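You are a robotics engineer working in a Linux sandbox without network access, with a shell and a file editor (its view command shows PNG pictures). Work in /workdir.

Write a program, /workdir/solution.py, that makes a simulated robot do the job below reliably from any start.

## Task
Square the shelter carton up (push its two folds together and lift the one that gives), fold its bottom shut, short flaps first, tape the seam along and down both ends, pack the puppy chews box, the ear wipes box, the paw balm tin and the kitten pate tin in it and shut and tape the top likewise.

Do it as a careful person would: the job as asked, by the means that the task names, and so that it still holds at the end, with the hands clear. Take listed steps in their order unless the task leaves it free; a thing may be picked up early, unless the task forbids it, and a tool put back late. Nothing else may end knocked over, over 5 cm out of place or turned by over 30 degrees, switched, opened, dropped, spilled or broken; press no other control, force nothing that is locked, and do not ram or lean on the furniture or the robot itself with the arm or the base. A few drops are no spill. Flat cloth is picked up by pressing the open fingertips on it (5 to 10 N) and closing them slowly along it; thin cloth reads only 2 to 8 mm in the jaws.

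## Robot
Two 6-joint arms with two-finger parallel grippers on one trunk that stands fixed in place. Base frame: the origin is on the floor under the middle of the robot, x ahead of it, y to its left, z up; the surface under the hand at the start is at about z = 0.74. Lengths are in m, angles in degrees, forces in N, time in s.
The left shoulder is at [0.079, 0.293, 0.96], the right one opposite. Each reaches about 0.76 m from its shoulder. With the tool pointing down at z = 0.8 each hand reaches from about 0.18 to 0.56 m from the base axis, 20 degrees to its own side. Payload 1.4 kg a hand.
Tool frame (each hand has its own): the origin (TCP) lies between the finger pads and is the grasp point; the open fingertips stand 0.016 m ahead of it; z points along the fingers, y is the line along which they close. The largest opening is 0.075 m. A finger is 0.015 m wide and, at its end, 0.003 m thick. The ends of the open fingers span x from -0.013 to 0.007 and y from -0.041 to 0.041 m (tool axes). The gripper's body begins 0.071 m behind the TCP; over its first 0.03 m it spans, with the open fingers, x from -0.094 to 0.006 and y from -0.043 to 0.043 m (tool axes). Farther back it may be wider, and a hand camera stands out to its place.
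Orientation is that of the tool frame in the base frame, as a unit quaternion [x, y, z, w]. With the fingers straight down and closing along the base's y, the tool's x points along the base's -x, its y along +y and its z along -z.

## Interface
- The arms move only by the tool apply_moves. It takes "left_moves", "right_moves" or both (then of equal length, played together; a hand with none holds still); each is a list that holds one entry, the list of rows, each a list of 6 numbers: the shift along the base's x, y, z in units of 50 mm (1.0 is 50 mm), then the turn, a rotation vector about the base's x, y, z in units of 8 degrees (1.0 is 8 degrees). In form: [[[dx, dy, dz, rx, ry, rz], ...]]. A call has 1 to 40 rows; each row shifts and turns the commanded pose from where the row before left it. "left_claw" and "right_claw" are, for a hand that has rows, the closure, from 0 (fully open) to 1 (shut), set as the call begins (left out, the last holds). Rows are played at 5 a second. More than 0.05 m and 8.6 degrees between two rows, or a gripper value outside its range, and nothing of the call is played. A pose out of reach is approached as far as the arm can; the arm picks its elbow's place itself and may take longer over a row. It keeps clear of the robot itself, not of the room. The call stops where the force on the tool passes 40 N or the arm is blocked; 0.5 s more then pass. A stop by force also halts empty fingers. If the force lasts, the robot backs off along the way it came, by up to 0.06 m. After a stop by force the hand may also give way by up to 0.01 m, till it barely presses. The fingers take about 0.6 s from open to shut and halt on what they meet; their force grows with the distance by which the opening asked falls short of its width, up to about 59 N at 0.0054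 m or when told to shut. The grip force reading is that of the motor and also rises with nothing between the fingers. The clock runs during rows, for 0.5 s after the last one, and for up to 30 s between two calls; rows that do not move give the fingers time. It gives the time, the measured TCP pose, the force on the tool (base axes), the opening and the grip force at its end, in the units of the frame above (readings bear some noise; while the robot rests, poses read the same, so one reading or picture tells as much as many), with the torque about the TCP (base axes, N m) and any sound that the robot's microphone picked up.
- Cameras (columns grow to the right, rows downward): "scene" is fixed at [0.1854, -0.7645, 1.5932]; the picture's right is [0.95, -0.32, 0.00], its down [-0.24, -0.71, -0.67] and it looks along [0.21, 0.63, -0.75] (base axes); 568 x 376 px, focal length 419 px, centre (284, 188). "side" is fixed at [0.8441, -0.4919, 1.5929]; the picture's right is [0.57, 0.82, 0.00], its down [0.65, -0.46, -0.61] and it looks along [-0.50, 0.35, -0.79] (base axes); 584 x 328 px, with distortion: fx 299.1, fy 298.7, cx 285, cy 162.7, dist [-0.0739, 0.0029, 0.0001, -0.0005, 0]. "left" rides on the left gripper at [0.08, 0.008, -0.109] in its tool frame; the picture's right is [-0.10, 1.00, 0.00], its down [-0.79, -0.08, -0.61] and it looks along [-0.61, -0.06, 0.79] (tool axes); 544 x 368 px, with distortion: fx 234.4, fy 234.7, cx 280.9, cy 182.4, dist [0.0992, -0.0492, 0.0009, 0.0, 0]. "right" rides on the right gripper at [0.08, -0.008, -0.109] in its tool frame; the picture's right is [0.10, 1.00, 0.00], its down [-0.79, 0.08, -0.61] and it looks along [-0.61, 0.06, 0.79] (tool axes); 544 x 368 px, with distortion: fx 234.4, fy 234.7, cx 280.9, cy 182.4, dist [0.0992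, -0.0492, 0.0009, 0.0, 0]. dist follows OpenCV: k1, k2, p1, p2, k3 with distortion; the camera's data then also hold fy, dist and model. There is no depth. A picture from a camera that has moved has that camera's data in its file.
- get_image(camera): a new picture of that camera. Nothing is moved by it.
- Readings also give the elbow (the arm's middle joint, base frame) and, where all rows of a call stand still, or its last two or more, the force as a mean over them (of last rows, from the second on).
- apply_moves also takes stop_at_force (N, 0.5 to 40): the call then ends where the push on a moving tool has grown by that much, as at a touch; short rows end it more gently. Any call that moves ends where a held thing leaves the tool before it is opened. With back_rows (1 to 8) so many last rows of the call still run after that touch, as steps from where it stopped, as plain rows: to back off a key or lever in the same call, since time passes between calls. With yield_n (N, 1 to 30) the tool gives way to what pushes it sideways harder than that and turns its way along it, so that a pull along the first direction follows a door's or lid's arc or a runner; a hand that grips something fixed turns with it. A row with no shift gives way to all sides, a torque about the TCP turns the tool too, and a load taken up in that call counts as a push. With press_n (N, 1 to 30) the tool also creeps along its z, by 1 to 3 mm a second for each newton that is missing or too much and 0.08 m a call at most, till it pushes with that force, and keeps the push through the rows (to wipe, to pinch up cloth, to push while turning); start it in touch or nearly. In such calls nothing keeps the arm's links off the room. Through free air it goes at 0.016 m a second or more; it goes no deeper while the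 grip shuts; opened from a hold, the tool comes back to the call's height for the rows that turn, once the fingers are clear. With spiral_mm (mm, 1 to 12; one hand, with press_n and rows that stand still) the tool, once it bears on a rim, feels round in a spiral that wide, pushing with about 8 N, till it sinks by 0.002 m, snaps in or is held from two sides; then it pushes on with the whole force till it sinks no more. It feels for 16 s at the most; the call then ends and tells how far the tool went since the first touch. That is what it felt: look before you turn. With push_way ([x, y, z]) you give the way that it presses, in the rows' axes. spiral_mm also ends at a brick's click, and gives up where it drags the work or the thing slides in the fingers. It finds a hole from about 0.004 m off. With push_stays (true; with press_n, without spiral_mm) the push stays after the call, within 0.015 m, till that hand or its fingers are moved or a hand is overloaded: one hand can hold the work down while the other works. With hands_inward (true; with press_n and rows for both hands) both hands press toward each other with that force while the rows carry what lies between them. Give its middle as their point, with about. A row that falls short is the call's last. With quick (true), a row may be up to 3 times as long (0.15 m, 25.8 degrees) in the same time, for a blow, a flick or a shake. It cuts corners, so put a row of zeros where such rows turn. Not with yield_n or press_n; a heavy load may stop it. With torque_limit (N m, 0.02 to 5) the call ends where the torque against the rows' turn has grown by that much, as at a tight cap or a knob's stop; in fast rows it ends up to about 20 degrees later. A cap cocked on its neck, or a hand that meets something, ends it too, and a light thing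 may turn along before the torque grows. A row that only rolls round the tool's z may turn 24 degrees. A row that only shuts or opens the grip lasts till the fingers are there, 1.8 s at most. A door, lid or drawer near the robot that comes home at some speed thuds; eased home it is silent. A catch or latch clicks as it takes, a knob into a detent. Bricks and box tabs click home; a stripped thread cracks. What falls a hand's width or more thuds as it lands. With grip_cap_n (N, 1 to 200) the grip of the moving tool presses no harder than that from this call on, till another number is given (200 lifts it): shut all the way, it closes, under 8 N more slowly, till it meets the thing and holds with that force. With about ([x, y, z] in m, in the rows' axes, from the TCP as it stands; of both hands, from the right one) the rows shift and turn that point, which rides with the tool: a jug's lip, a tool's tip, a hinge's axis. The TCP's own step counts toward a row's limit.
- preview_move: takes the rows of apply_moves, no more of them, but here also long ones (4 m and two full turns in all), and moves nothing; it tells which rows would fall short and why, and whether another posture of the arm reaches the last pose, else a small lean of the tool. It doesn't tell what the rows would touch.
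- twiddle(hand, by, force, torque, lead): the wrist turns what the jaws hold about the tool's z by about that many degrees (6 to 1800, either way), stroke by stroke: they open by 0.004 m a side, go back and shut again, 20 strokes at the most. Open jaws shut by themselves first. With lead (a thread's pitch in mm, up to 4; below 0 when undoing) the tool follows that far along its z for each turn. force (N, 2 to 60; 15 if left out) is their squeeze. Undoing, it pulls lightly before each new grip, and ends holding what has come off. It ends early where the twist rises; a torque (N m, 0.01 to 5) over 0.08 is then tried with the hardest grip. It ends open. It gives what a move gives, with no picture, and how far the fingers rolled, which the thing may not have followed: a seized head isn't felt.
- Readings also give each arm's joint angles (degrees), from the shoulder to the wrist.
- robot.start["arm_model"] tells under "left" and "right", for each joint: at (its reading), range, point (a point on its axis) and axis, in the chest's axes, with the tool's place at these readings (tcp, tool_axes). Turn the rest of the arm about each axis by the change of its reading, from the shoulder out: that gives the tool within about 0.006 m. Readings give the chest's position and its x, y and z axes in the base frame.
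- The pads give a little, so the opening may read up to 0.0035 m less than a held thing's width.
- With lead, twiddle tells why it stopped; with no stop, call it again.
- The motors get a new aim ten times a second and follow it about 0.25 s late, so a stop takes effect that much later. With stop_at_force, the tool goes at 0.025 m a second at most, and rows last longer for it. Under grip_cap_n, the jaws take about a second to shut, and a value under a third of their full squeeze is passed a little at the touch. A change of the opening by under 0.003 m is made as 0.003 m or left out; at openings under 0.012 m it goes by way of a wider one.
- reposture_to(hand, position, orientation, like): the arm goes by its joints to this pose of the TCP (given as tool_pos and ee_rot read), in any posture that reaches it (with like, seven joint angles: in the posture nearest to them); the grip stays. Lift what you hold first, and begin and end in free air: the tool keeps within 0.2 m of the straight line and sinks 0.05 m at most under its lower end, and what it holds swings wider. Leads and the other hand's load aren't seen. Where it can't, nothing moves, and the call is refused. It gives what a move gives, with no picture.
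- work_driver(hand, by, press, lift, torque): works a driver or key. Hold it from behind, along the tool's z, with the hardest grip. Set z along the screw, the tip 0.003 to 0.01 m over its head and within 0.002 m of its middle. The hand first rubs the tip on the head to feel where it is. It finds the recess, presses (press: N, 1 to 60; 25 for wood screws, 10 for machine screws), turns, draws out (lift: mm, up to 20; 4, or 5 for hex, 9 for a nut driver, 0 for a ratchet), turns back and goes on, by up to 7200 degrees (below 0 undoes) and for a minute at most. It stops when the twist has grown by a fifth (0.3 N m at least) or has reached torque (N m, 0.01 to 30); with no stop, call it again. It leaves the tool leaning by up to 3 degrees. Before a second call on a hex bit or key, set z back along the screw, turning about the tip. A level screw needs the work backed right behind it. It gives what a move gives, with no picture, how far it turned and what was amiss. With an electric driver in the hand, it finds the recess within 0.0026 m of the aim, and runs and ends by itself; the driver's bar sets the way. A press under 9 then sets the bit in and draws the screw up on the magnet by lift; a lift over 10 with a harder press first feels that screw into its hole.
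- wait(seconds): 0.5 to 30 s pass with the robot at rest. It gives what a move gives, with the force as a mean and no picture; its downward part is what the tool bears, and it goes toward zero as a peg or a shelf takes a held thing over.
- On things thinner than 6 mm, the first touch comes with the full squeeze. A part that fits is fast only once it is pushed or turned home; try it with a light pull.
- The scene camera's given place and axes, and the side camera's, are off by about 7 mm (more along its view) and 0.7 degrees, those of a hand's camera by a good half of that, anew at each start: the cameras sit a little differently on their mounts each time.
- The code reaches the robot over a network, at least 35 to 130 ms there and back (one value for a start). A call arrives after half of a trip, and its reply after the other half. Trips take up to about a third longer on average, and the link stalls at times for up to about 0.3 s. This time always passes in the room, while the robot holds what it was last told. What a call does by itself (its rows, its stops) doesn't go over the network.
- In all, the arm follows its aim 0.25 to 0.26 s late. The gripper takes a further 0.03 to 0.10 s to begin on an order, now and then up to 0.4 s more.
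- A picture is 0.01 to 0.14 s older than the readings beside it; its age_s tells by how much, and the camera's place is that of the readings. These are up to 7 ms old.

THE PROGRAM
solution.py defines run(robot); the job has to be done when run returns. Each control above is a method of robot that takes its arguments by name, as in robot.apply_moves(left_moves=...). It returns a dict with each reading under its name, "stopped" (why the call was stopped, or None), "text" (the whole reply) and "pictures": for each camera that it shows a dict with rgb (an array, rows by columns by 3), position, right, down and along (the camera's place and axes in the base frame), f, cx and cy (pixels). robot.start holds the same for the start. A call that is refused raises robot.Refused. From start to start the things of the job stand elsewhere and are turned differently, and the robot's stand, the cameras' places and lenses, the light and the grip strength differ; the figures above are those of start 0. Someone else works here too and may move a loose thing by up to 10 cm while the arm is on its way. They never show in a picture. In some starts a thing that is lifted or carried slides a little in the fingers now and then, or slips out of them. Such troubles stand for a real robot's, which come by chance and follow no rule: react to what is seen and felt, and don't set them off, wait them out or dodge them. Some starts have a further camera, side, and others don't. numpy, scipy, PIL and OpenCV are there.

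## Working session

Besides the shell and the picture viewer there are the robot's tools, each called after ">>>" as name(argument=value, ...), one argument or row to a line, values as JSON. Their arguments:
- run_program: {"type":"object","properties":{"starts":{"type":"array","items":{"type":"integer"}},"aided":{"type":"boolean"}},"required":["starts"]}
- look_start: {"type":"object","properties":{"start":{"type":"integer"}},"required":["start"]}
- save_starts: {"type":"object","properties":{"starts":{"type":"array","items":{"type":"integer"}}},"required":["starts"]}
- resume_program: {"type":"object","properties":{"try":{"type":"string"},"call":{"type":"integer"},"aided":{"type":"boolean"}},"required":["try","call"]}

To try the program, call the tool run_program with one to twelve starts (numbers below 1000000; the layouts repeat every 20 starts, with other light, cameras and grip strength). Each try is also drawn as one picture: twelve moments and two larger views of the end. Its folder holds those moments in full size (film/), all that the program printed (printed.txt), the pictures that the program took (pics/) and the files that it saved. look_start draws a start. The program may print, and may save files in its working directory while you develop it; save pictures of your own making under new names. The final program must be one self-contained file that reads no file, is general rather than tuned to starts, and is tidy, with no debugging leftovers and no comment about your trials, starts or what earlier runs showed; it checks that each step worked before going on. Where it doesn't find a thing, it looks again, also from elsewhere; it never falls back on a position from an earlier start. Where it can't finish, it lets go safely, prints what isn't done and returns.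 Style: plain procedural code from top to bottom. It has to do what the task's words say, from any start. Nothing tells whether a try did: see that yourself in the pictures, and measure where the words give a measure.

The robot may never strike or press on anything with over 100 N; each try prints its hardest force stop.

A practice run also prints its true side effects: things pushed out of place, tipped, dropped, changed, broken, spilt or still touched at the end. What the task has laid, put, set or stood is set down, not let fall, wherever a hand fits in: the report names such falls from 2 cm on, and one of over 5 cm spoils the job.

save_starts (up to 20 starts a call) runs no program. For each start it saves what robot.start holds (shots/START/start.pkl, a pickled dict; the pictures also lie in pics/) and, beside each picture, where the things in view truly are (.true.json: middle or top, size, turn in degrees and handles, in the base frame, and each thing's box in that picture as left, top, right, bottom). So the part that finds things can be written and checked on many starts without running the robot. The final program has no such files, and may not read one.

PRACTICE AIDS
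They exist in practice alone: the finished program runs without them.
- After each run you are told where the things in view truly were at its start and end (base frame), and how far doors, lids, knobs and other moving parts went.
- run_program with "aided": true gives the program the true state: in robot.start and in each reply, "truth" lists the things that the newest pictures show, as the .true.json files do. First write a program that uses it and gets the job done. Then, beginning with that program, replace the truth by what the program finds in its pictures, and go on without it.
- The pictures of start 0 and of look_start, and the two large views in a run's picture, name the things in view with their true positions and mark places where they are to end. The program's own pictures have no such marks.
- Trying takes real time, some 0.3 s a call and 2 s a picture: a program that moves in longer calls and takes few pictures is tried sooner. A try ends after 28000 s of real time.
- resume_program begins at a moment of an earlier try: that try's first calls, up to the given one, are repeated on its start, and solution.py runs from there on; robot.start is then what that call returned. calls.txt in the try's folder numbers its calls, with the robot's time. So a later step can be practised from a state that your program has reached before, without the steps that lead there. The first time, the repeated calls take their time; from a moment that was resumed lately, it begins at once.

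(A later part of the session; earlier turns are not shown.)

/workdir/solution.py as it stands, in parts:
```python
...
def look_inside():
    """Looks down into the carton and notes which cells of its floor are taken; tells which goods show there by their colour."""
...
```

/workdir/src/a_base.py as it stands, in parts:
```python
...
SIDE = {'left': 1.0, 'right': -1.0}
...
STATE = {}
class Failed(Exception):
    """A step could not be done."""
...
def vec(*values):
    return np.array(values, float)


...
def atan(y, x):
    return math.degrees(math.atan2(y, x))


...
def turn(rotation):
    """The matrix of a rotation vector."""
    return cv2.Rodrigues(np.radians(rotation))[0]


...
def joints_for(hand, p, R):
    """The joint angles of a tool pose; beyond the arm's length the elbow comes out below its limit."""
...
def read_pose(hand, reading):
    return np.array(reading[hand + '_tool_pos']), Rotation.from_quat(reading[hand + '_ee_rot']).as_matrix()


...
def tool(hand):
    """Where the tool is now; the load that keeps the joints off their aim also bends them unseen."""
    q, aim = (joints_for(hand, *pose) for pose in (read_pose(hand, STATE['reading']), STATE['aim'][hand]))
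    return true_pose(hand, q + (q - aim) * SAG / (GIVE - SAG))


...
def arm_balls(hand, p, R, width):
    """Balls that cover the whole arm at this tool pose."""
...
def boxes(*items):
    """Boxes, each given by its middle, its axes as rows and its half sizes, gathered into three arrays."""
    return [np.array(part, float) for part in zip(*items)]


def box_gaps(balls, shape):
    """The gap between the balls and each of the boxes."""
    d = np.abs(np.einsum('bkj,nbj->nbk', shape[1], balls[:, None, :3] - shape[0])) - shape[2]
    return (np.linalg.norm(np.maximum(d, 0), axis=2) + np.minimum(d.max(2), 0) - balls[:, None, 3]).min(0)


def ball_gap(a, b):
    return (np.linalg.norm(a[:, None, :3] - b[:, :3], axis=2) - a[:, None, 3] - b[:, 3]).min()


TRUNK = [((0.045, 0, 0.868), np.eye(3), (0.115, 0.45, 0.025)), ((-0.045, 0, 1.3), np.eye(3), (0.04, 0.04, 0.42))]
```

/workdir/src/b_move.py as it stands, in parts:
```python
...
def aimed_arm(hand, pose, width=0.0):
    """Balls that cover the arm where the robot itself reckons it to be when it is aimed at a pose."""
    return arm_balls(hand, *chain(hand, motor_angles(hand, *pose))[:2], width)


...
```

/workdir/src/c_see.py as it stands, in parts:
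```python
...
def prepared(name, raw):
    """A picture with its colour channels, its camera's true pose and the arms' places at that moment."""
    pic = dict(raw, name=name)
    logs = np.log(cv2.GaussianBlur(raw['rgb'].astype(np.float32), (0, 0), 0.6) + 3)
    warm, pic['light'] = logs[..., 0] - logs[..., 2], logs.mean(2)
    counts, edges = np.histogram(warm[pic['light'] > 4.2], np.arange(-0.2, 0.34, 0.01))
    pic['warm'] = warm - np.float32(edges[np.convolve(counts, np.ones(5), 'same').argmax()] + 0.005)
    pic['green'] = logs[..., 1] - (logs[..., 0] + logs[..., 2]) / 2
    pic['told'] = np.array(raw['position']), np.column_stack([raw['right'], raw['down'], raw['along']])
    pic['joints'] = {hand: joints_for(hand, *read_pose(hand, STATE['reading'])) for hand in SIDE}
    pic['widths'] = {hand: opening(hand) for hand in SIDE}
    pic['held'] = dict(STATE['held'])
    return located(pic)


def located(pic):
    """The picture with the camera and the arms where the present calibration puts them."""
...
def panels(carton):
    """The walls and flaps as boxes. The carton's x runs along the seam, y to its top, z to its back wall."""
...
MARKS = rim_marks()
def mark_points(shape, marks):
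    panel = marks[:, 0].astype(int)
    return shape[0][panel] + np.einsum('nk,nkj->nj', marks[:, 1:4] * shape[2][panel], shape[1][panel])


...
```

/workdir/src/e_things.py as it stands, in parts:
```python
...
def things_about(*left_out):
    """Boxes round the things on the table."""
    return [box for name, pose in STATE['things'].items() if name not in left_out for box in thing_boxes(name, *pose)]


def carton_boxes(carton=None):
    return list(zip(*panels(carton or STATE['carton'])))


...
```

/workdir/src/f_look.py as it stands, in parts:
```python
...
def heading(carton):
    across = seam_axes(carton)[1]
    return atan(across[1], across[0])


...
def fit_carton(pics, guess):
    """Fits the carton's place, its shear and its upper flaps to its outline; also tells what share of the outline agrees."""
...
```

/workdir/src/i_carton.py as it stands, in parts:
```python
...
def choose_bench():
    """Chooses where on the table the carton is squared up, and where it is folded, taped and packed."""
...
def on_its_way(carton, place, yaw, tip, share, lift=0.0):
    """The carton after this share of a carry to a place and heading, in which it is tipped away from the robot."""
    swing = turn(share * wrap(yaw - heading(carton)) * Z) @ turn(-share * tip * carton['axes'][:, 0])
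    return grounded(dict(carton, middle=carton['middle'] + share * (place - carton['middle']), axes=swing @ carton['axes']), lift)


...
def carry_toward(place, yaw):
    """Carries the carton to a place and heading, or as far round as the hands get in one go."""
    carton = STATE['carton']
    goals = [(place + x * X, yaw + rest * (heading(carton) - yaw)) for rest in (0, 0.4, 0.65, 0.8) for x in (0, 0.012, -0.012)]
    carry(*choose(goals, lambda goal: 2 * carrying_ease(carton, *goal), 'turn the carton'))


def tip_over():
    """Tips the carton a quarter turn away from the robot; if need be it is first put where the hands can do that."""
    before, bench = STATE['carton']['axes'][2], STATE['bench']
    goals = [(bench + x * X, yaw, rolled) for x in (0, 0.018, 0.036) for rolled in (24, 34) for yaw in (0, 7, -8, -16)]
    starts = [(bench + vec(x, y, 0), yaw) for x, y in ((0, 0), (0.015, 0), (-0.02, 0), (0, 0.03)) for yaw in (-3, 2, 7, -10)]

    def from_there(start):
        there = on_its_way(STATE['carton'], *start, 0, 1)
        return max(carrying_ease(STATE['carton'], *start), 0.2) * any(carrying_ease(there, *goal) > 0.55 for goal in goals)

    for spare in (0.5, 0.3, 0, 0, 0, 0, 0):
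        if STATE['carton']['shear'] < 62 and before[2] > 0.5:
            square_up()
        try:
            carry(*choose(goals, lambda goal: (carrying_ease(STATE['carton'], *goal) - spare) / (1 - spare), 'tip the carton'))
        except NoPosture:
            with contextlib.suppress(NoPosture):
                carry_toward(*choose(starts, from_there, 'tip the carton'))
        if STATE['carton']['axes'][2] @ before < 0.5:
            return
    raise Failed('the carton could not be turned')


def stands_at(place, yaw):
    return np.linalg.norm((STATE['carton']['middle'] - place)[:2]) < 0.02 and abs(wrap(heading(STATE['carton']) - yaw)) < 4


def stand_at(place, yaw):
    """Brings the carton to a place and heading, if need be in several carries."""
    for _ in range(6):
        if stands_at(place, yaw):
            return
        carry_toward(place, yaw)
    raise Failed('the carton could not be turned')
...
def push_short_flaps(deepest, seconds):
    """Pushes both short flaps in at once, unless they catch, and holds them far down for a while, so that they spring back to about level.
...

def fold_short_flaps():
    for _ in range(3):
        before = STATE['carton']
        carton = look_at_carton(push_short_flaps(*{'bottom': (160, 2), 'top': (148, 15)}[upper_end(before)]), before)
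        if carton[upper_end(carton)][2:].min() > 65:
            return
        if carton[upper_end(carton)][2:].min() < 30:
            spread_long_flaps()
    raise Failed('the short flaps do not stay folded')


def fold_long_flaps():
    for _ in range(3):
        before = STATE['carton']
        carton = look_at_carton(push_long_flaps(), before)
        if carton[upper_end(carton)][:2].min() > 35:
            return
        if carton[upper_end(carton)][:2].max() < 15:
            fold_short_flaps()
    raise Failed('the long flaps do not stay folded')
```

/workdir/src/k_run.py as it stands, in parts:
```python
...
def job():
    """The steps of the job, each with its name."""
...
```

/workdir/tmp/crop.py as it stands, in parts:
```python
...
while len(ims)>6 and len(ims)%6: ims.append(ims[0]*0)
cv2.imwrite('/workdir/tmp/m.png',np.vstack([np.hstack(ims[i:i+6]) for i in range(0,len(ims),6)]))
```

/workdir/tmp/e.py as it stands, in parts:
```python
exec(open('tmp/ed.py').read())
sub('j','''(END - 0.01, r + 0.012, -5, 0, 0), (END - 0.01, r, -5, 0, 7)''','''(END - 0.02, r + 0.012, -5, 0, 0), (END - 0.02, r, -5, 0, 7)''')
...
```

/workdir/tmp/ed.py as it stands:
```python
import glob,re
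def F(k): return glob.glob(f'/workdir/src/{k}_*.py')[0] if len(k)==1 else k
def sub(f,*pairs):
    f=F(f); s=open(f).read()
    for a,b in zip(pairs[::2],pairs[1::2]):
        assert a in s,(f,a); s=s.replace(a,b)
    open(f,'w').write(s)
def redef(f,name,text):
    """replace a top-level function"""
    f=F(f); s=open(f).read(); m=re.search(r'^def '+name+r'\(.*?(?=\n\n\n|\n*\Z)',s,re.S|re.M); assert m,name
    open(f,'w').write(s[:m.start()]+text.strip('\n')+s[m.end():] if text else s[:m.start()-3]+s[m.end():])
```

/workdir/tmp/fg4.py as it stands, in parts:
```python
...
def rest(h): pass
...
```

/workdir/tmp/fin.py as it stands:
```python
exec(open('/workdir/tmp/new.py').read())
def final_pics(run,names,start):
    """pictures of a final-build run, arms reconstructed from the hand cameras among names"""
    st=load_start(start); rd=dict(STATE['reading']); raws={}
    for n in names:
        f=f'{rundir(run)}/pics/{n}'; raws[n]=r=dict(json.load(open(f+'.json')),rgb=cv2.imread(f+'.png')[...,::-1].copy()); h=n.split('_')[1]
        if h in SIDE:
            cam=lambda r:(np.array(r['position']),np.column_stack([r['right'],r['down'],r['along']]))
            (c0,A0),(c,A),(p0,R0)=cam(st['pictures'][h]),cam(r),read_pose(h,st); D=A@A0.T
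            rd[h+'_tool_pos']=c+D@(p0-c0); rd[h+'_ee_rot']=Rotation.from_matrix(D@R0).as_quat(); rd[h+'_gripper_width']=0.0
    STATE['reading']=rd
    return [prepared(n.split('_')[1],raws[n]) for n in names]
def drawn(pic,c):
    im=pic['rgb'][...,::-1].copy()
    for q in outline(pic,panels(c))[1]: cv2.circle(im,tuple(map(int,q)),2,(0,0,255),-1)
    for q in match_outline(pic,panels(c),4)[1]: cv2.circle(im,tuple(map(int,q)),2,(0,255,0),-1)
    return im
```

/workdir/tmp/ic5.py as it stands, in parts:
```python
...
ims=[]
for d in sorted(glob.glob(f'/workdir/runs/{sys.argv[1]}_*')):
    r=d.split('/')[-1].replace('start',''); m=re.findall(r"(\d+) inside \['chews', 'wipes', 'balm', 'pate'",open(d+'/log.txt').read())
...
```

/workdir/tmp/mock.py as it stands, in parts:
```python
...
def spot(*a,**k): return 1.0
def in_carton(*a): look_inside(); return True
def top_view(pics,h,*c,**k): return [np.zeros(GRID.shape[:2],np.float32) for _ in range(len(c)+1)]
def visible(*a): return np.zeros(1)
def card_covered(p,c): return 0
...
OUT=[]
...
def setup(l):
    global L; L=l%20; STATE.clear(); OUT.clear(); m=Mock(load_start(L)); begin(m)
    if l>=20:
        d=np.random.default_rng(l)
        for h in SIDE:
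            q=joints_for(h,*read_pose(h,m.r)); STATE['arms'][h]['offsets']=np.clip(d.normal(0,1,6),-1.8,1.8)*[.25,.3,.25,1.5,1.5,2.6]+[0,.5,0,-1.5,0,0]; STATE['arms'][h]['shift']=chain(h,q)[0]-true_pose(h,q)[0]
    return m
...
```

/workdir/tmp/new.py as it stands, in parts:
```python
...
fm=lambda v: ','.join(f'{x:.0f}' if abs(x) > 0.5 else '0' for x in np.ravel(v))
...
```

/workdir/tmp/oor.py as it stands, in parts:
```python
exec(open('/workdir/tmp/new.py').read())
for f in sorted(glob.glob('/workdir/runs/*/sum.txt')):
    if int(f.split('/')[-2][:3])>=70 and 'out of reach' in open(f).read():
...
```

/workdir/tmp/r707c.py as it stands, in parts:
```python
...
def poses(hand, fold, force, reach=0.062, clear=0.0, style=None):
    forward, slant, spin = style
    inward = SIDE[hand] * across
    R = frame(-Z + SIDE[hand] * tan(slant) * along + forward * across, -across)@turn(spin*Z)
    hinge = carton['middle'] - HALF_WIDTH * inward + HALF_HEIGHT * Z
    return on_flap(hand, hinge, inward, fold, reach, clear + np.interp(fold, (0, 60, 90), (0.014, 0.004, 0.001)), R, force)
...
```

View /workdir/tmp/m1.png

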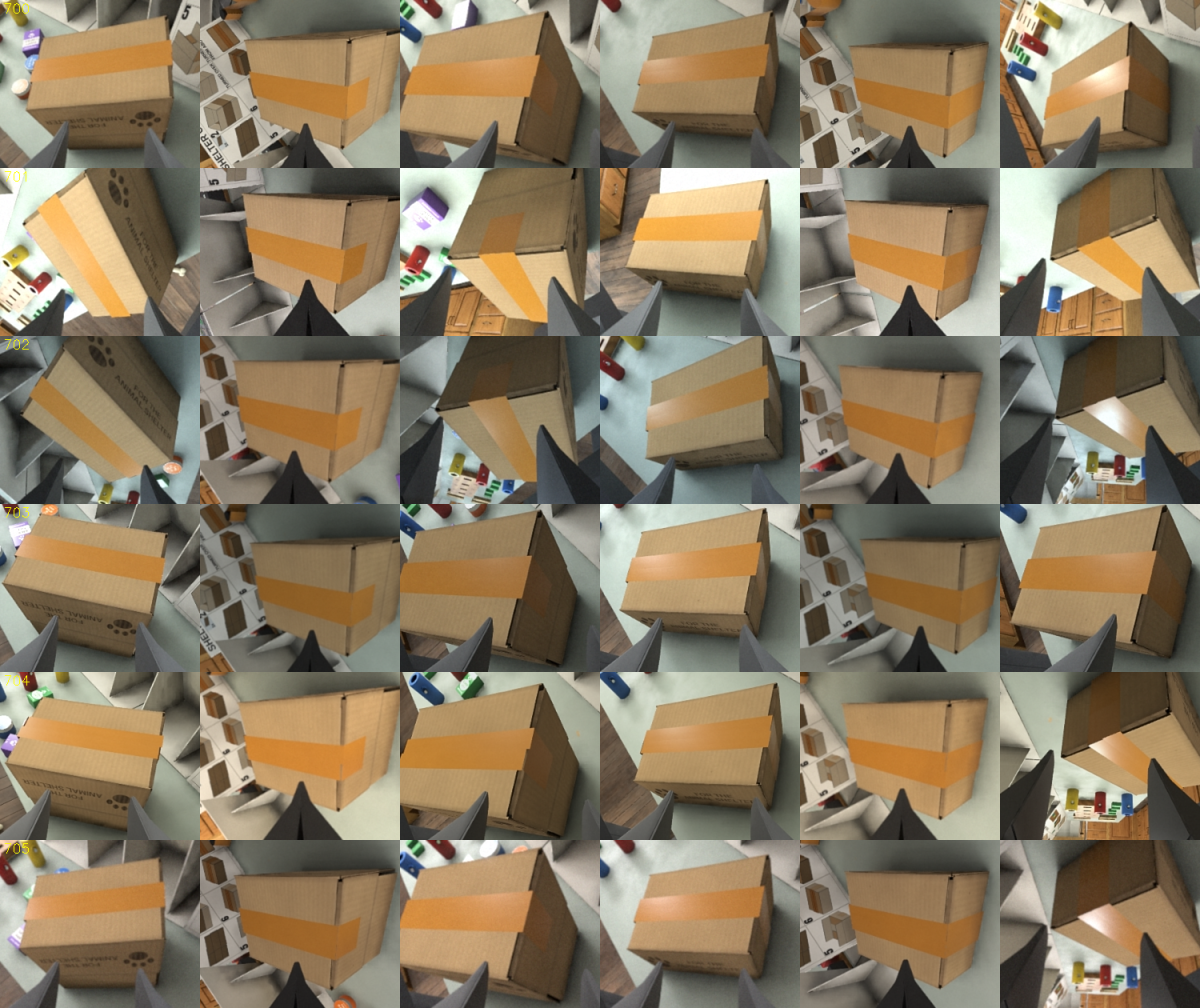

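View /workdir/tmp/m2.png

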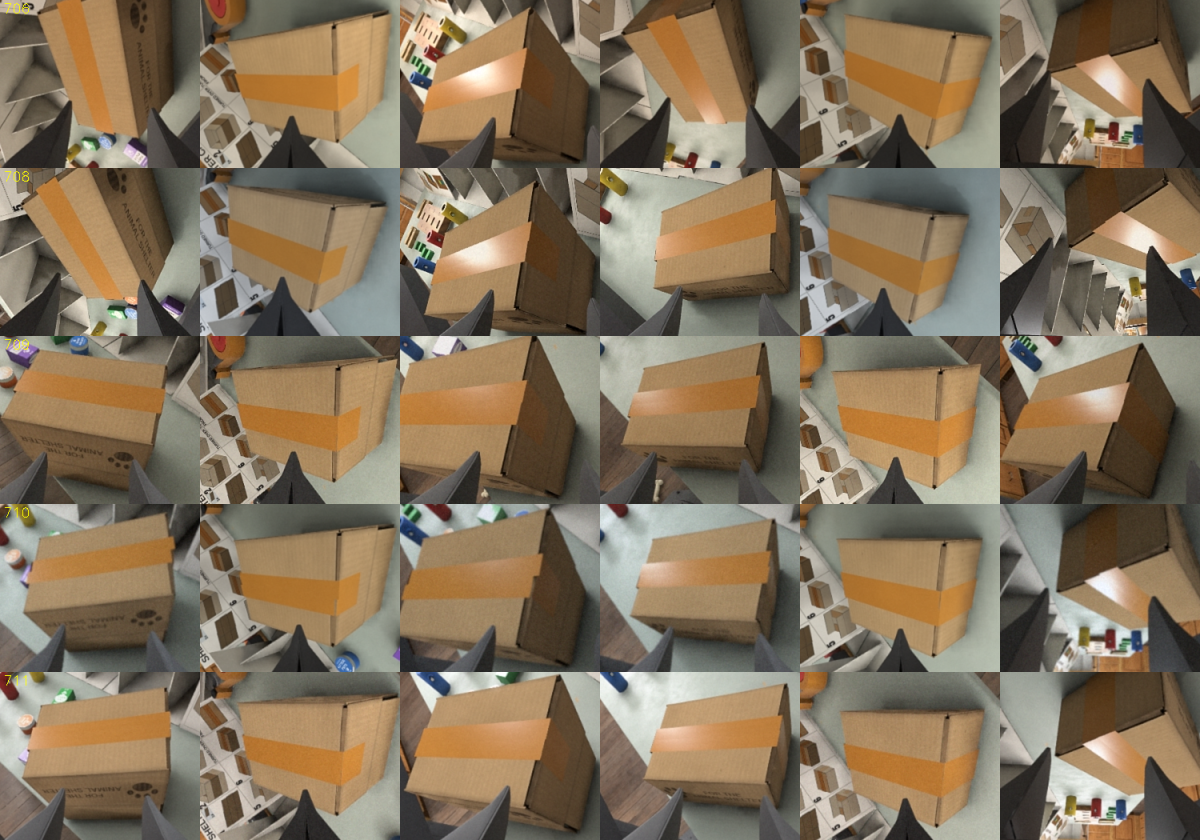

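```bash
cd /workdir && cat > tmp/ti.py <<'E'
"""ti.py RUN: last look into the carton of each start"""
import sys,glob,os,cv2,numpy as np,json
ims=[]
for d in sorted(glob.glob(f'/workdir/runs/{sys.argv[1]}_*')):
    fs=sorted(glob.glob(d+'/pics/*_right.png'),key=lambda f:-int(os.path.basename(f).split('_')[0]))
    for f in fs:
        j=json.load(open(f[:-3]+'json')); p,a=np.array(j['position']),np.array(j['along'])
        if p[2]>1.07 and a[2]<-.85 and -.3<p[1]<-.02 and p[0]>.22: break
    im=cv2.imread(f)[0:260,140:420].copy(); cv2.putText(im,d.split('start')[1],(4,16),0,0.55,(0,255,255),2); ims.append(im)
ims+=[0*ims[0]]*(-len(ims)%4)
cv2.imwrite('/workdir/tmp/m.png',np.vstack([np.hstack(ims[i:i+4]) for i in range(0,len(ims),4)]))
E
python3 tmp/ti.py 108; sed -n '60,100p' tmp/mock.py; cat tmp/lab.py | head -40; cat tmp/spies.py
```

```text
    global L; L=l%20; STATE.clear(); OUT.clear(); m=Mock(load_start(L)); begin(m)
    if l>=20:
        d=np.random.default_rng(l)
        for h in SIDE:
            q=joints_for(h,*read_pose(h,m.r)); STATE['arms'][h]['offsets']=np.clip(d.normal(0,1,6),-1.8,1.8)*[.25,.3,.25,1.5,1.5,2.6]+[0,.5,0,-1.5,0,0]; STATE['arms'][h]['shift']=chain(h,q)[0]-true_pose(h,q)[0]
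    return m
if __name__=='__main__':
  for l in map(int,sys.argv[1:]):
    m=setup(l); t0=time.time()
    for k,(name,f) in enumerate(job()):
        try: f()
        except Failed as e: OUT.append(f'FAIL {k} {name}: {e} @'+'<'.join(f'{x.name}:{x.lineno}' for x in traceback.extract_tb(e.__traceback__)[-1:0:-1] if x.name!='g')); break
    print(l,f"x{STATE['bench'][0]*100:.0f}",*OUT,flush=True)
__name__='lab'; exec(open('/workdir/tmp/mock.py').read())
setup(13)
def stage(x,y,yaw,k,depth=None,short=None,long=None):
    """carton after k quarter tips"""
    edge=vec(x-(depth or np.interp(x,[.38,.42],[.2,.115])),y,TABLE); STATE.update(edge=edge,inward=X,things={},room=furniture(edge,np.eye(3)))
    c=dict(middle=vec(x,y,1),axes=turn(yaw*Z)@turn(90*k*Y)@turn(-90*Z),shear=90. if k else 78.,bottom=np.full(4,90.*(k>1)),top=np.zeros(4))
    STATE['carton']=grounded(with_flaps(c,long,short)); return STATE['carton']
def why(hand,poses,width=0.,things=()):
    o=[]
    for i,(p,R) in enumerate(poses):
        q=motor_angles(hand,p,R); m=np.minimum(q-Q_LOW,Q_HIGH-q); o.append((m.min()/8,f'#{i} j{m.argmin()+1}={q[m.argmin()]:.0f}'))
        b=arm_balls(hand,p,R,width); stem=b[np.linalg.norm(b[:,:3]-p,axis=1)>.05]
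        for bs,sh,sc,nm in ((arm_balls(hand,*chain(hand,q)[:2],width)+[0,0,0,.014],boxes(*TRUNK),.012,'trunk'),(stem,boxes(*STATE['room'],*things),.008,'box')):
            g=np.array([box_gaps(e[None],sh) for e in bs]); k,j=np.unravel_index(g.argmin(),g.shape); o.append((g.min()/sc,f'#{i} {nm}{j} {g.min()*1000:.0f}mm ball {fm(1000*R.T@(bs[k,:3]-p))}'))
    return ' | '.join(f'{a:.1f} {b}' for a,b in sorted(o)[:3])
def until(l,k,fail=False):
    """mock state before step k (cached); with fail, run step k until it fails and return the frames"""
    f=f'/tmp/st_{l}_{k}.pkl'; m=setup(l)
    if os.path.exists(f) and not os.environ.get('FRESH'):
        st,m.c,m.r=pickle.load(open(f,'rb')); STATE.update(st)
    else:
        for name,g in job()[:k]: g()
        pickle.dump(({a:b for a,b in STATE.items() if a!='robot'},m.c,m.r),open(f,'wb'))
    if fail:
        try: job()[k][1]()
        except Failed as e: print('failed:',e); return {fr.f_code.co_name:fr.f_locals for fr,_ in traceback.walk_tb(e.__traceback__)}
def plan_view(extra=()):
    im=np.full((300,600,3),255,np.uint8); px=lambda P: np.column_stack([(0.45-P[:,1])*500,(0.65-P[:,0])*500]).astype(np.int32)
    for bs,col in (([STATE['room'][0],TRUNK[0],CLUTTER],(200,200,200)),(STATE['room'][2:],(0,0,0)),(carton_boxes(),(0,100,180)),(things_about(),(200,0,0)),(extra,(0,0,255))):
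        for m,A,h in bs: cv2.polylines(im,[cv2.convexHull(px(block(np.array(h))@A+m))],True,col,1)
    e=STATE['edge']+.37*STATE['inward']; lf=np.cross(Z,STATE['inward']); cv2.polylines(im,[px(np.array([e-lf,e+lf]))],False,(0,0,0)); return im
spy('clamp_styles',lambda r,*a: STATE.update(cs=min(r.values())[0]))
spy('carry',lambda r,*a: '%s%d%s%s'%('T' if len(a)>2 else 'C',a[1],'+%d'%round((a[0]-STATE['bench'])[0]*100) if (a[0]!=STATE['bench']).any() else '',':%.1f'%STATE['cs'] if STATE['cs']<.9 else ''))
spy('shift_good',lambda r,*a: a[0].split()[1][0]+'!'*(not r))
spy('way_in',lambda r,*a: f'in{r[0]:.1f}'*int(r[0]<.45))
spy('brace_style',lambda r,*a: f'B{r[0]:.1f}'*int(r[0]<.9))
spy('choose',lambda r,o,s,w: f'[{w[:14]} {s(r):.1f}]' if s(r)<.6 else '')
job0=job
def job(): return job0()[:int(os.environ.get('N',99))]
spy('choose_bench',lambda r: 'S%d,%d,%d'%(*np.round((STATE['taping stand'][0]-STATE['bench'])[:2]*1000),STATE['taping stand'][1]))
spy('drag_good',lambda r,*a: 'D'+'!'*(not r))
pack0=pack
def pack(name):
    if os.environ.get('MOVE'):
        d=np.random.default_rng(int(abs(STATE['arms']['left']['offsets'][3])*1e6)+len(name)+ord(name[1])); p,R=STATE['things'][name]; shape=boxes(*things_about(name),*carton_boxes(),*STATE['room'][1:])
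        for _ in range(30):
            q=p+turn(d.uniform(0,360)*Z)@X*d.uniform(.05,.1); yaw=atan(R[1,0],R[0,0])+d.uniform(-30,30)
            if on_work_strip(q,.04) and box_gaps(good_balls(name,q,yaw),shape).min()>.008: STATE['things'][name]=q,turn(yaw*Z); break
    pack0(name)
if os.environ.get('HI'): spy('route',lambda r,*a: STATE['load'] and STATE['load']['name'] in GOODS and (lambda z,d: (z>.27 or d<.03) and f'z{z*100:.0f}d{d*100:.0f}')(max(p[2] for p,_ in r)-TABLE,min((p-STATE['edge'])@STATE['inward'] for p,_ in r)))
```

View /workdir/tmp/m.png

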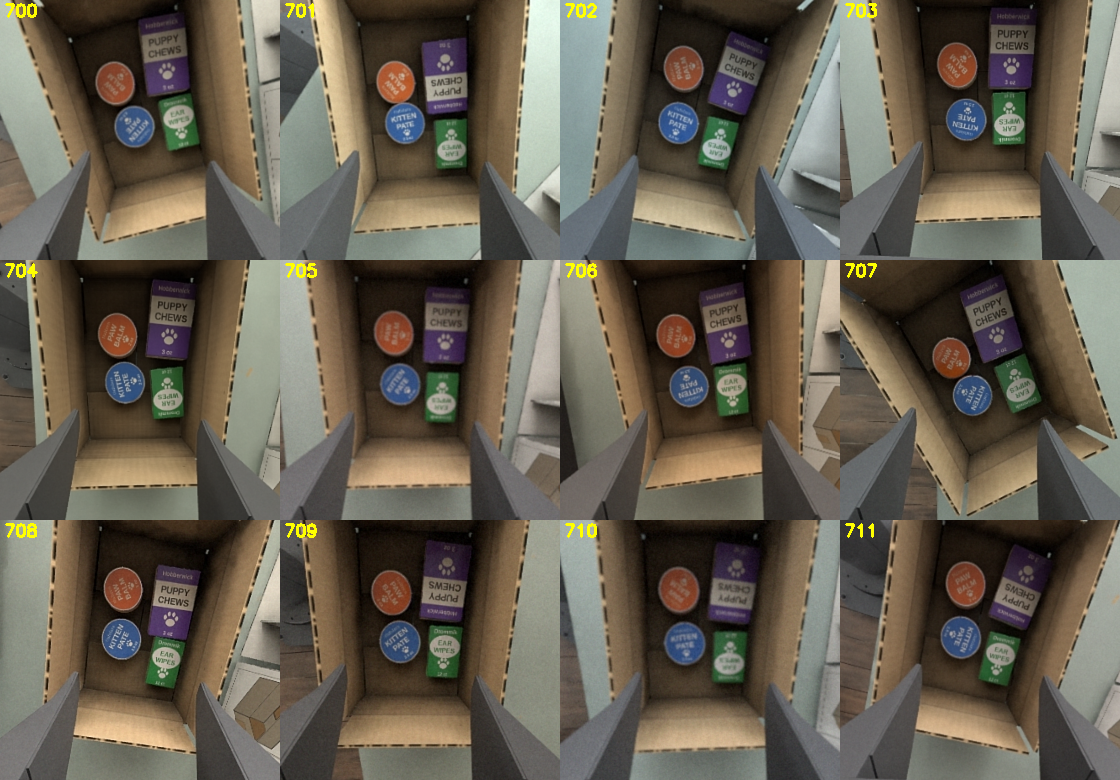

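```bash
cd /workdir && nproc && cat > tmp/e1.py <<'E'
exec(open('tmp/ed.py').read())
sub('i','''    raise Failed('the carton could not be turned')


# ---------------------------------------------------------------- folding the flaps
''','''    raise Failed('the carton could not be turned')


def back_to_bench():
    """Brings the carton back to the bench, as far as the hands can, if it has strayed from there."""
    with contextlib.suppress(NoPosture):
        for _ in range(3):
            if np.linalg.norm((STATE['carton']['middle'] - STATE['bench'])[:2]) > 0.045 or not -22 < heading(STATE['carton']) < 10:
                carry_toward(STATE['bench'], 0)


# ---------------------------------------------------------------- folding the flaps
''','''def fold_short_flaps():
    for _ in range(3):
''','''def fold_short_flaps():
    for _ in range(3):
        back_to_bench()
''','''def fold_long_flaps():
    for _ in range(3):
''','''def fold_long_flaps():
    for _ in range(3):
        back_to_bench()
''')
sub('g','''        return
    look_inside()
''','''        return
    back_to_bench()
    look_inside()
''')
E
python3 tmp/e1.py && cat > tmp/stray.py <<'E'
"""carton displaced at random before a step: does the plan get through the next steps?"""
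import sys
args=sys.argv[1:]
exec(open('/workdir/tmp/lab.py').read())
together0=together
def together(poses,steps,**k):
    g=min(ball_gap(*(aimed_arm(h,poses(h,*s)) for h in SIDE)) for s in steps)
    if g<-.006: raise Failed(f'arms meet {g*1000:.0f}')
    return together0(poses,steps,**k)
for l in map(int,args):
    m=setup(l); steps=job()
    for k,(name,f) in enumerate(steps[:19]):
        if k in (6,7,10,11,12,16,17):
            saved=pickle.dumps(({a:b for a,b in STATE.items() if a!='robot'},m.c,m.r)); d=np.random.default_rng(l*100+k); c=STATE['carton']; OUT.clear()
            for _ in range(200):
                off=turn(d.uniform(0,360)*Z)@X*d.uniform(.05,.1); yaw=d.uniform(-30,30); n=on_its_way(c,c['middle']+off,heading(c)+yaw,0,1); rims=mark_points(panels(n),MARKS[::3])
                if (n['middle']-STATE['edge'])@STATE['inward']>.05 and box_gaps(np.column_stack([rims,np.zeros(len(rims))]),boxes(*STATE['room'][1:],*TRUNK,*things_about())).min()>.003: break
            STATE['carton']=n; res='ok'
            pickle.dump(({a:b for a,b in STATE.items() if a!='robot'},m.c,m.r),open(f'/tmp/stray_{l}_{k}.pkl','wb'))
            try:
                for h in SIDE: rest(h)
                for _,g in steps[k:{6:9,7:9,10:12,11:12,12:14,16:19,17:19}[k]]: g()
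            except Failed as e: res=f'FAIL {e} @'+'<'.join(x.name for x in traceback.extract_tb(e.__traceback__)[-2:0:-1] if x.name!='g')
            print(l,k,'at',fm(n['middle'][:2]*1000),f'y{heading(n):.0f}',*[o for o in OUT if o[0] in 'CT'],res,flush=True)
            st,m.c,m.r=pickle.loads(saved); STATE.update(st)
        f()
E
(for l in 20 21 27 26; do timeout 560 python3 tmp/stray.py $l > tmp/stray_$l.txt 2>&1 & done; wait); cat tmp/stray_2[0176].txt
```

```text
2
20 6 at 445,-225 y-12 C0 C37+0 ok
20 7 at 396,-243 y-17 C0 C37+0 ok
20 10 at 394,-105 y26 T7 T0 ok
20 11 at 390,-232 y18 T7 ok
20 12 at 395,-116 y-9 C0 ok
20 16 at 321,-121 y27 C0 C37+0 ok
20 17 at 341,-154 y15 C0 C37+0 ok
21 6 at 316,-132 y-12 C0 C35+-2 ok
21 7 at 346,-101 y-16 C0 C35+-2 ok
21 10 at 417,-159 y11 T-8+2 T-16 ok
21 11 at 381,-215 y-2 T0 ok
21 12 at 460,-102 y-25 C0 ok
21 16 at 402,-198 y-3 C0 C35+-2 ok
21 17 at 339,-81 y2 C0 C35+-2 ok
26 6 at 307,-194 y-13 C0 C31+2 ok
26 7 at 310,-129 y-36 C0 C31+2 ok
26 10 at 327,-293 y47 C-3:0.3 T0+2 T0 ok
26 11 at 380,-222 y9 T7 ok
26 12 at 283,-169 y-10 C0 ok
26 16 at 402,-110 y-17 C0 C31+2 ok
26 17 at 326,-212 y-2 C0 C31+2 ok
27 6 at 428,-230 y11 C0 C41+0 ok
27 7 at 469,-94 y13 C0 C41+0 ok
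27 10 at 462,-243 y67 FAIL the carton could not be turned @
27 11 at 564,-233 y21 T-8 ok
27 12 at 522,-221 y-4 C0 ok
27 16 at 457,-119 y-28 C0 C41+0 ok
27 17 at 431,-215 y26 C0 C41+0 ok
```

```bash
cd /workdir && cat > tmp/r707d.py <<'E'
exec(open('/workdir/tmp/lab.py').read())
m=setup(7); st=pickle.load(open('/workdir/tmp/s707.pkl','rb')); c=st['carton']; STATE.update({k:st[k] for k in ('arms','edge','inward','room')})
STATE['carton']=dict(middle=vec(.5,-.21,.745),axes=turn(-97*Z),shear=2.,bottom=np.zeros(4),top=np.zeros(4)); choose_bench(); STATE['carton']=c
together0=together
def together(poses,steps,**k):
    g=min(ball_gap(*(aimed_arm(h,poses(h,*s)) for h in SIDE)) for s in steps)
    if g<.02: OUT.append(f'gap{g*1000:.0f}')
    return together0(poses,steps,**k)
for h in SIDE: rest(h)
fold_long_flaps(); stand_at(*STATE['taping stand']); print(STATE['bench'],OUT)
E
python3 tmp/r707d.py; (for l in 28 29; do timeout 500 python3 tmp/stray.py $l $((l+4)) $((l+6)) $((l+19)) > tmp/stray_$l.txt 2>&1 & done; wait); cat tmp/stray_2[89].txt | grep -c ok;  cat tmp/stray_2[89].txt | grep -v ' ok'
```

```text
40
34 10 at 374,-222 y61 FAIL the carton could not be turned @
29 10 at 478,-247 y62 FAIL the carton could not be turned @Traceback (most recent call last):
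  File "/workdir/tmp/r707d.py", line 3, in <module>
    STATE['carton']=dict(middle=vec(.5,-.21,.745),axes=turn(-97*Z),shear=2.,bottom=np.zeros(4),top=np.zeros(4)); choose_bench(); STATE['carton']=c
                                                                                                                 ~~~~~~~~~~~~^^
  File "<string>", line 54, in g
  File "<string>", line 54, in choose_bench
  File "<string>", line 54, in g
  File "<string>", line 183, in choose
  File "<string>", line 36, in pushing_ease
KeyError: 'tape gun'
```

```bash
cd /workdir && sed -i "s/^STATE\['carton'\]=dict/STATE['things'][GUN]=vec(.49,-.6,.77),np.eye(3); STATE['carton']=dict/" tmp/r707d.py && python3 tmp/r707d.py; grep -H -oE '\*[0-9]+ \w+ carton moved [-0-9,]+ y-?[0-9]+' runs/*/sum.txt | awk '{split($5,a,","); if (a[1]*a[1]+a[2]*a[2]>900) print}' | sed 's/runs\///; s/\/sum.txt//' | tail -30; grep -c DISPLACED runs/*/sum.txt | grep -v ':0' | sed 's/runs\///; s/\/sum.txt//' | tr '\n' ' '
```

```text
[ 0.4922 -0.1729  0.74  ] ['S0,-15,41', 'C0', 'gap18', 'gap7', 'gap4', 'gap17', 'C41+0']
071_start8:*292 travel carton moved 3,-64,0 y12
076_start41:*238 travel carton moved -11,-41,4 y-4
067_start6:5 071_start12:1 071_start6:2 071_start7:1 073_start14:6 073_start26:1 075_start18:1 076_start41:2 078_start23:1 078_start25:1 078_start27:2 078_start61:1 079_start29:1 079_start30:1 079_start46:10 079_start48:1 079_start57:1 082_start43:1 082_start53:1 082_start81:1 083_start42:1 083_start51:1 083_start66:2 090_start222:1 090_start241:1 090_start248:1 090_start255:1 090_start261:1 091_start241:1 092_start404:1 092_start409:1 092_start411:1 092_start414:1 092_start417:1 096_start429:1 100_start512:1 100_start516:2 100_start521:1 100_start526:9 100_start528:1 101_start521:2 102_start528:2 107_start608:1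 107_start610:1 107_start612:1 107_start618:4 107_start621:2 
```

```bash
cd /workdir && cat > tmp/r707e.py <<'E'
exec(open('/workdir/tmp/fin.py').read())
STATE.update(pickle.load(open('/workdir/tmp/s707.pkl','rb')))
c=dict(STATE['carton'],top=np.zeros(4)); ims=[]
for n in ('336_left','338_right'):
    p=located(final_pics('108_707',[n],707)[0]); ims.append(drawn(p,c))
    for g in (c,on_its_way(c,vec(.49,-.173,.74),0,0,1)):
        f,s=fit_carton([p],g); print(n,fm(f['middle']*1000),round(heading(f)),round(s,2))
cv2.imwrite('/workdir/tmp/m.png',np.hstack(ims))
E
python3 tmp/r707e.py
```

```text
336_left 452,-205,792 22 0.62
336_left 494,-186,792 5 0.18
338_right 441,-215,792 23 0.55
338_right 460,-193,792 4 0.35
```

View /workdir/tmp/m.png

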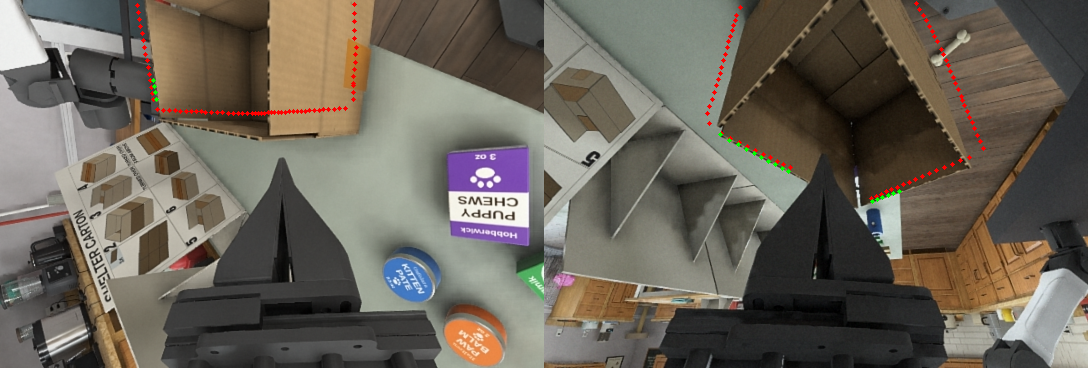

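```bash
cd /workdir && grep -n -A12 "^def viewing" src/*.py && grep -n -A10 "^def obstacles\|^def carton_boxes" src/*.py && cat >> tmp/r707e.py <<'E'
for n in ('316_left','336_left','338_right','483_left'):
    p=located(final_pics('108_707',[n],707)[0]); h=n[4:]; STATE['aim']={h:read_pose(h,STATE['reading']) for h in SIDE}
    b=on_its_way(c,vec(.49,-.173,.74),0,0,1); d=p['eye'][0]-b['middle']
    print(n,'eye',fm(p['eye'][0]*1000),'dist',np.linalg.norm(d).round(3),'bearing',round(atan(d[1],d[0])),'rise',round(atan(d[2],np.hypot(*d[:2]))),'tcp',fm(tool(h)[0]*1000),'q',fm(joints_for(h,*STATE['aim'][h])),'gap',fm(box_gaps(arm_balls(h,*tool(h),0),boxes(*carton_boxes(b))).min()*1000))
for n in ('339_scene','356_scene','385_scene','418_scene','423_scene','457_scene'):
    f,s=fit_carton([located(final_pics('108_707',[n],707)[0])],c); print(n,fm(f['middle']*1000),round(heading(f)),round(s,2))
E
python3 tmp/r707e.py | tail -10
```

```text
src/c_see.py:150:def viewing(eye, target, up):
src/c_see.py-151-    """The tool pose at which the hand's camera stands at eye and sees target clear of the fingers."""
src/c_see.py-152-    R = frame(target - eye, up) @ turn(20 * Y)
src/c_see.py-153-    return eye - R @ [0.08, 0, -0.109], R
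src/c_see.py-154-
src/c_see.py-155-
src/c_see.py-156-# ---------------------------------------------------------------- carton model
src/c_see.py-157-
src/c_see.py-158-HALF_LENGTH, HALF_WIDTH, HALF_HEIGHT, FLAP, CARD = 0.11, 0.075, 0.0505, 0.076, 0.0035
src/c_see.py-159-FRONT, BACK, LEFT, RIGHT = range(4)
src/c_see.py-160-
src/c_see.py-161-
src/c_see.py-162-def panels(carton):
src/e_things.py:139:def carton_boxes(carton=None):
src/e_things.py-140-    return list(zip(*panels(carton or STATE['carton'])))
src/e_things.py-141-
src/e_things.py-142-
src/e_things.py:143:def obstacles():
src/e_things.py-144-    """What a travelling hand keeps clear of."""
src/e_things.py-145-    return [*TRUNK, *STATE['room'], CLUTTER, *things_about(), *carton_boxes()]
316_left eye 438,59,1085 dist 0.377 bearing 103 rise 51 tcp 501,3,985 q 19,46,58,50,41,70 gap 82
336_left eye 402,61,1059 dist 0.366 bearing 111 rise 47 tcp 470,-2,966 q 22,44,62,51,45,56 gap 67
338_right eye 412,-405,1063 dist 0.365 bearing -108 rise 48 tcp 449,-300,996 q -3,22,74,76,70,-68 gap 72
483_left eye 265,-45,1056 dist 0.369 bearing 150 rise 46 tcp 359,-86,974 q 43,19,98,20,69,80 gap 58
339_scene 439,-210,792 22 0.77
356_scene 439,-211,792 22 0.79
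385_scene 439,-210,792 22 0.81
418_scene 442,-221,792 24 0.81
423_scene 442,-222,792 23 0.79
457_scene 438,-223,792 24 0.78
```

```bash
cd /workdir && cat > tmp/r707f.py <<'E'
exec(open('/workdir/tmp/lab.py').read())
approach=lambda *a:0
G=[]
def together(poses,steps,**k):
    G.append(min(ball_gap(*(aimed_arm(h,poses(h,*s)) for h in SIDE)) for s in steps)); return True
fingertip=lambda h:0*Z
arms=pickle.load(open('/workdir/tmp/s707.pkl','rb'))['arms']
for l in (27,28,20):
    st,_,_=pickle.load(open(f'/tmp/stray_{l}_16.pkl','rb')); STATE.update(st); c=STATE['carton']
    if l==27: STATE['arms']=arms
    for yaw in (-20,0,9):
        o=[]
        for a in range(0,360,45):
            STATE['carton']=on_its_way(c,STATE['bench']+.044*turn(a*Z)@X,yaw,0,1); r=[]
            for f in (lambda:push_short_flaps(148,1),push_long_flaps):
                G.clear()
                try: f(); r.append(f'{min(G)*1000:.0f}')
                except NoPosture: r.append('NP')
            o.append('/'.join(r))
        print(l,yaw,*o,flush=True)
E
timeout 550 python3 tmp/r707f.py
```

```text
27 -20 NP/-1 40/-2 43/-1 43/-1 43/-0 41/-1 NP/4 NP/2
27 0 42/-0 44/3 44/3 45/4 45/5 45/5 36/4 41/3
27 9 42/2 44/2 46/5 47/6 43/8 43/8 41/8 40/3
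28 -20 64/24 65/25 65/26 62/27 62/25 61/25 64/23 64/23
28 0 67/23 67/23 67/24 68/22 68/NP 62/22 62/23 61/23
28 9 63/23 63/23 69/24 64/NP 57/NP 64/NP 64/24 63/23
20 -20 59/16 60/16 61/16 61/17 56/17 60/16 60/16 59/16
20 0 60/16 60/16 60/16 60/16 60/16 57/17 57/16 57/16
20 9 57/16 57/16 60/16 61/16 58/15 58/17 58/17 57/16
```

```bash
cd /workdir && sed -i "s/STATE\['bench'\])\[:2\]) > 0.045 or not/STATE['bench'])[:2]) > 0.03 or not/" src/i_carton.py && grep -n -A7 "^def back_to_bench" src/i_carton.py && cat src/h_gun.py
```

```text
302:def back_to_bench():
303-    """Brings the carton back to the bench, as far as the hands can, if it has strayed from there."""
304-    with contextlib.suppress(NoPosture):
305-        for _ in range(3):
306-            if np.linalg.norm((STATE['carton']['middle'] - STATE['bench'])[:2]) > 0.03 or not -22 < heading(STATE['carton']) < 10:
307-                carry_toward(STATE['bench'], 0)
308-
309-


# ---------------------------------------------------------------- handling the tape gun

def hand_on_gun(p, R, facing, tilt=25, side=0, short=0.0):
    """The tool's pose on the gun's handle, or short of it; facing 1 puts the camera toward the roller, as taping needs it.

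    A gun that stands on its edge is taken across its roll instead, and one that lies plate up is taken behind the plate."""
    axes = R @ turn(-side * X) @ frame(vec(tan(tilt), 0, -1), facing * X)
    hold = {0: R @ HANDLE, 90: R @ ROLL - 0.035 * axes[:, 2], 180: R @ (HANDLE - [0.028, 0, 0.006])}[abs(side)]
    return p + hold - short * axes[:, 2], axes


def carrying_gun(p, R, force=0 * Z):
    """The pose to aim at so that the held gun has this pose and its roller presses with this force."""
    place, axes = STATE['gun grasp']
    return loaded('right', p + R @ place, R @ axes, [(force, p + R @ ROLLER), (3.6 * Z, p + R @ [0.016, -0.004, 0])])


def gun_in_hand():
    (p, R), (place, axes) = tool('right'), STATE['gun grasp']
    return p - R @ axes.T @ place, R @ axes.T


def grip_gun(*style):
    """Takes the gun by its handle where it was last seen; tells whether the hand has it."""
    p, R = STATE['things'][GUN]
    pose, over = (hand_on_gun(p, R, *style, short=short) for short in (0, 0.075))
    width = HANDLE_WIDTH + 0.03 * abs(pose[1][:, 1] @ R[:, 2])
    travel('right', over, claw=claw_for(width + 0.042))
    if move({'right': [pose]}, step=0.016) and np.linalg.norm(tool('right')[0] - pose[0]) < 0.01:
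        grip('right', 1, pause=4, grip_cap_n=200)
    if holds('right', width) and opening('right') < width + 0.005:
        STATE['gun grasp'] = hand_on_gun(0 * Z, np.eye(3), *style)
        take_up('right', GUN, width, placed(GUN_BALLS, p, R))
        move({'right': [carrying_gun(p + 0.014 * Z, R)]}, step=0.015)
        return True
    grip('right', 0)
    move({'right': [over]})
    return False


def take_gun(facing):
    for _ in range(4):
        look_at(GUN)
        STATE.setdefault('gun home', STATE['things'][GUN])
        if grip_gun(facing):
            return
    raise Failed('the tape gun could not be taken')


def lift_gun(height):
    move({'right': [carrying_gun(*raised(gun_in_hand(), up)) for up in (0.01, height)]}, step=0.02)


def lay_gun(p, R):
    """Carries the gun, low over the table, to this pose and lets go of it there."""
    place, axes = STATE['gun grasp']
    pose = p + R @ place, R @ axes
    move({'right': [carrying_gun(p + 0.014 * Z, R)]}, step=0.02)
    move({'right': [pose]}, step=0.01)
    release(0.04)
    STATE['things'][GUN] = p, R
    move({'right': [(pose[0] - 0.075 * pose[1][:, 2], pose[1])]})


def fit_fallen_gun(pics):
    """The gun's pose, however it has come to rest, with the share of its outline that agrees.

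    Its red handle gives a line, in space or just above the table; the gun is tried both ways along it and at every roll about it."""
    cloud, fits = np.zeros((0, 3)), [(STATE['things'][GUN], 0.0)]
    for height in np.arange(-0.07, 0.28, 0.01):
        red, seen = top_view(pics, height, 'red', ignored=carton_boxes())
        cells = GRID[(red * seen > 0.5 + 0.6 * seen) & on_work_strip(GRID, -0.1) & (GRID[..., 1] < 0.15)]
        cloud = np.vstack([cloud, np.insert(cells, 2, TABLE + height, 1)])
    parts = coloured_parts(GUN) + [('amber', drum(0.05, (-0.024, 0.024), ROLL))]
    for handle in (cloud, cloud[np.abs(cloud[:, 2] - TABLE - GUN_HEIGHT) < 0.015]):
        if len(handle) >= 30:
            middle, line = np.median(handle, 0), np.linalg.eigh(np.cov(handle.T))[1][:, 2]
            for way, side in itertools.product((line, -line), range(0, 360, 45)):
                R = frame(np.cross(way, Z), way) @ turn(side * X)
                end = middle + np.percentile((handle - middle) @ way, 2) * way
                fits.append(fit_parts(pics, parts, end - R @ [-0.15, -0.0173, 0], R, vec(0.03, 0.03, 0.03, 30, 20, 20))[::2])
    return max(fits, key=lambda fit: fit[1] * ((fit[0][0] + fit[0][1] @ ROLL)[2] > TABLE + 0.01))


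def look_at_fallen_gun():
    rest('left')
    fell, home = STATE['things'][GUN][0], STATE['gun home'][0]
    for near, rise in ((fell, 70), ((fell + home) / 2, 60), (home - 0.08 * Y, 70), (home + 0.15 * Y, 80)):
        pics = [look_from('right', near, around(near, bearing_to('right', near) + aside, rise - abs(aside) / 5, 0.4), claw=0)[0]
                for aside in (-70, 0, 70)]
        pose, share = fit_fallen_gun(pics + photograph('scene'))
        if share > 0.4:
            STATE['things'][GUN] = pose
            return pose
    raise Failed('the fallen tape gun is not found')


def landings(side):
    """Poses in which to let go of a gun that lies rolled over by this much, so that it settles a quarter turn nearer to its plate."""
    home, axes = STATE['gun home']
    rolls = sorted({share * side for share in (0.3, 0.45, 0.6)}, key=abs)
    poses = [(home + axes @ ROLL + depth * STATE['inward'] - R @ ROLL, R) for roll in rolls
             for R in (turn(yaw * Z) @ axes @ turn(roll * X) for yaw in sorted(range(-180, 180, 20), key=abs))
             for depth in (0, -0.04, 0.04)]
    rims = np.vstack([drum(0.052, (-GUN_HEIGHT, 0.024), ROLL), drum(0.016, (-GUN_HEIGHT, 0.024), ROLLER)])
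    return [(p + (TABLE - (rims @ R.T + p)[:, 2].min()) * Z, R) for p, R in poses]


def drag_gun(p, R):
    """Draws a fallen gun nearer under the shut fingertips, which press on its roll; one that stands on edge may topple."""
    start = p + R @ ROLL + (GUN_HEIGHT if abs(R[2, 2]) > 0.7 else 0.05) * Z
    home, axes = STATE['gun home']
    end = vec(*(home + axes @ ROLL)[:2], start[2]) - 0.06 * STATE['inward']
    if not drag(['right'], start, end, things_about(GUN) + carton_boxes()):
        raise NoPosture('the fallen tape gun is out of reach')


def rescue_gun():
    """Brings a gun that has fallen back to its place; where one grasp cannot do that, it is turned round or over by stages."""
    def handiness(pose, style):
        poses = [hand_on_gun(*raised(pose, up), *style, short=short) for up, short in ((0, 0), (0, 0.075), (0.05, 0))]
        return ease('right', poses, 0.06, others)

    def score(plan):
        pose, style = plan
        clear = box_gaps(placed(GUN_BALLS, *pose), boxes(*TRUNK, STATE['room'][1], *others)).min()
        return min(styles[style], handiness(pose, style), clear / (0.003 if pose is goal else 0.03)) * (3 if pose is goal else 1)

    goal = STATE.get('gun park', STATE['gun home'])
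    for _ in range(8):
        p, R = look_at_fallen_gun()
        side, others = 90 * round(atan(R[2, 1], R[2, 2]) / 90), things_about(GUN) + carton_boxes()
        styles = [(facing, tilt - 7 * facing, side) for tilt in (18, 32, 0, -14, -27 - 9 * (abs(side) == 90)) for facing in (-1, 1)]
        styles = {style: handiness((p, R), style) for style in styles if abs(side) < 180 or style[0] == 1 or style[1] > 10}
        try:
            pose, style = choose(itertools.product([goal] * (side == 0) + landings(side), styles), score, 'take the fallen gun')
        except NoPosture:
            drag_gun(p, R)
            continue
        if grip_gun(*style):
            lift_gun(0.035)
            travel('right', carrying_gun(*raised(pose, 0.05)))
            lay_gun(*pose)
            if pose is goal:
                return STATE['fallen'].remove(GUN)
    raise Failed('the fallen tape gun could not be laid straight')


def table_beside(point):
    """How far to the right of a point the table is seen to go on without a break."""
    table, seen = top_view(STATE['last look'], 0.0, 'table')
    depth, aside = ((GRID - point[:2]) @ way[:2] for way in (STATE['inward'], np.cross(STATE['inward'], Z)))
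    votes = (table - 0.15) * seen * (np.abs(depth + 0.05) < 0.1) * on_work_strip(GRID, 0.01)
    return next(far for far in np.arange(0.09, 2, CELL) if votes[np.abs(aside - far) < CELL].sum() <= 0) - 2 * CELL


def park_gun():
    """Lays the gun a little aside, and turned so that the hand can take it the way round that taping needs."""
    take_gun(-1)
    p, R = STATE['gun home']
    hub = p + R @ ROLL
    hub = hub - np.clip(min(hub[1] + 0.6, table_beside(hub) - 0.06), 0, 0.12) * np.cross(Z, STATE['inward'])
    poses = [(hub - nearer * STATE['inward'] - turn(yaw * Z) @ R @ ROLL, turn(yaw * Z) @ R)
             for nearer in (0, 0.03, -0.03, 0.06) for yaw in range(0, 100, 5)]

    def score(pose):
        farther = pose[0] - 0.012 * turn(bearing_to('right', pose[0]) * Z)[:, 0]
        grasps = [hand_on_gun(farther, pose[1], facing, short=short) for facing in (1, -1) for short in (0, 0.075)]
        clear = box_gaps(placed(GUN_BALLS, *pose), boxes(STATE['room'][1], *things_about(), *carton_boxes())).min()
        return min(ease('right', grasps, 0.06) / 1.5, clear / 0.005)

    STATE['gun park'] = choose(poses, score, 'take the gun')
    lay_gun(*STATE['gun park'])


def put_gun_back():
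    home, axes = STATE['gun home']
    for _ in range(3):
        take_gun(-1)
        lay_gun(home, axes)
        look_at(GUN)
        p, R = STATE['things'][GUN]
        if np.linalg.norm(p - home) < 0.025 and np.linalg.norm(turn_between(axes, R)) < 12:
            return rest('right')
    raise Failed('the tape gun does not lie where it was')
```

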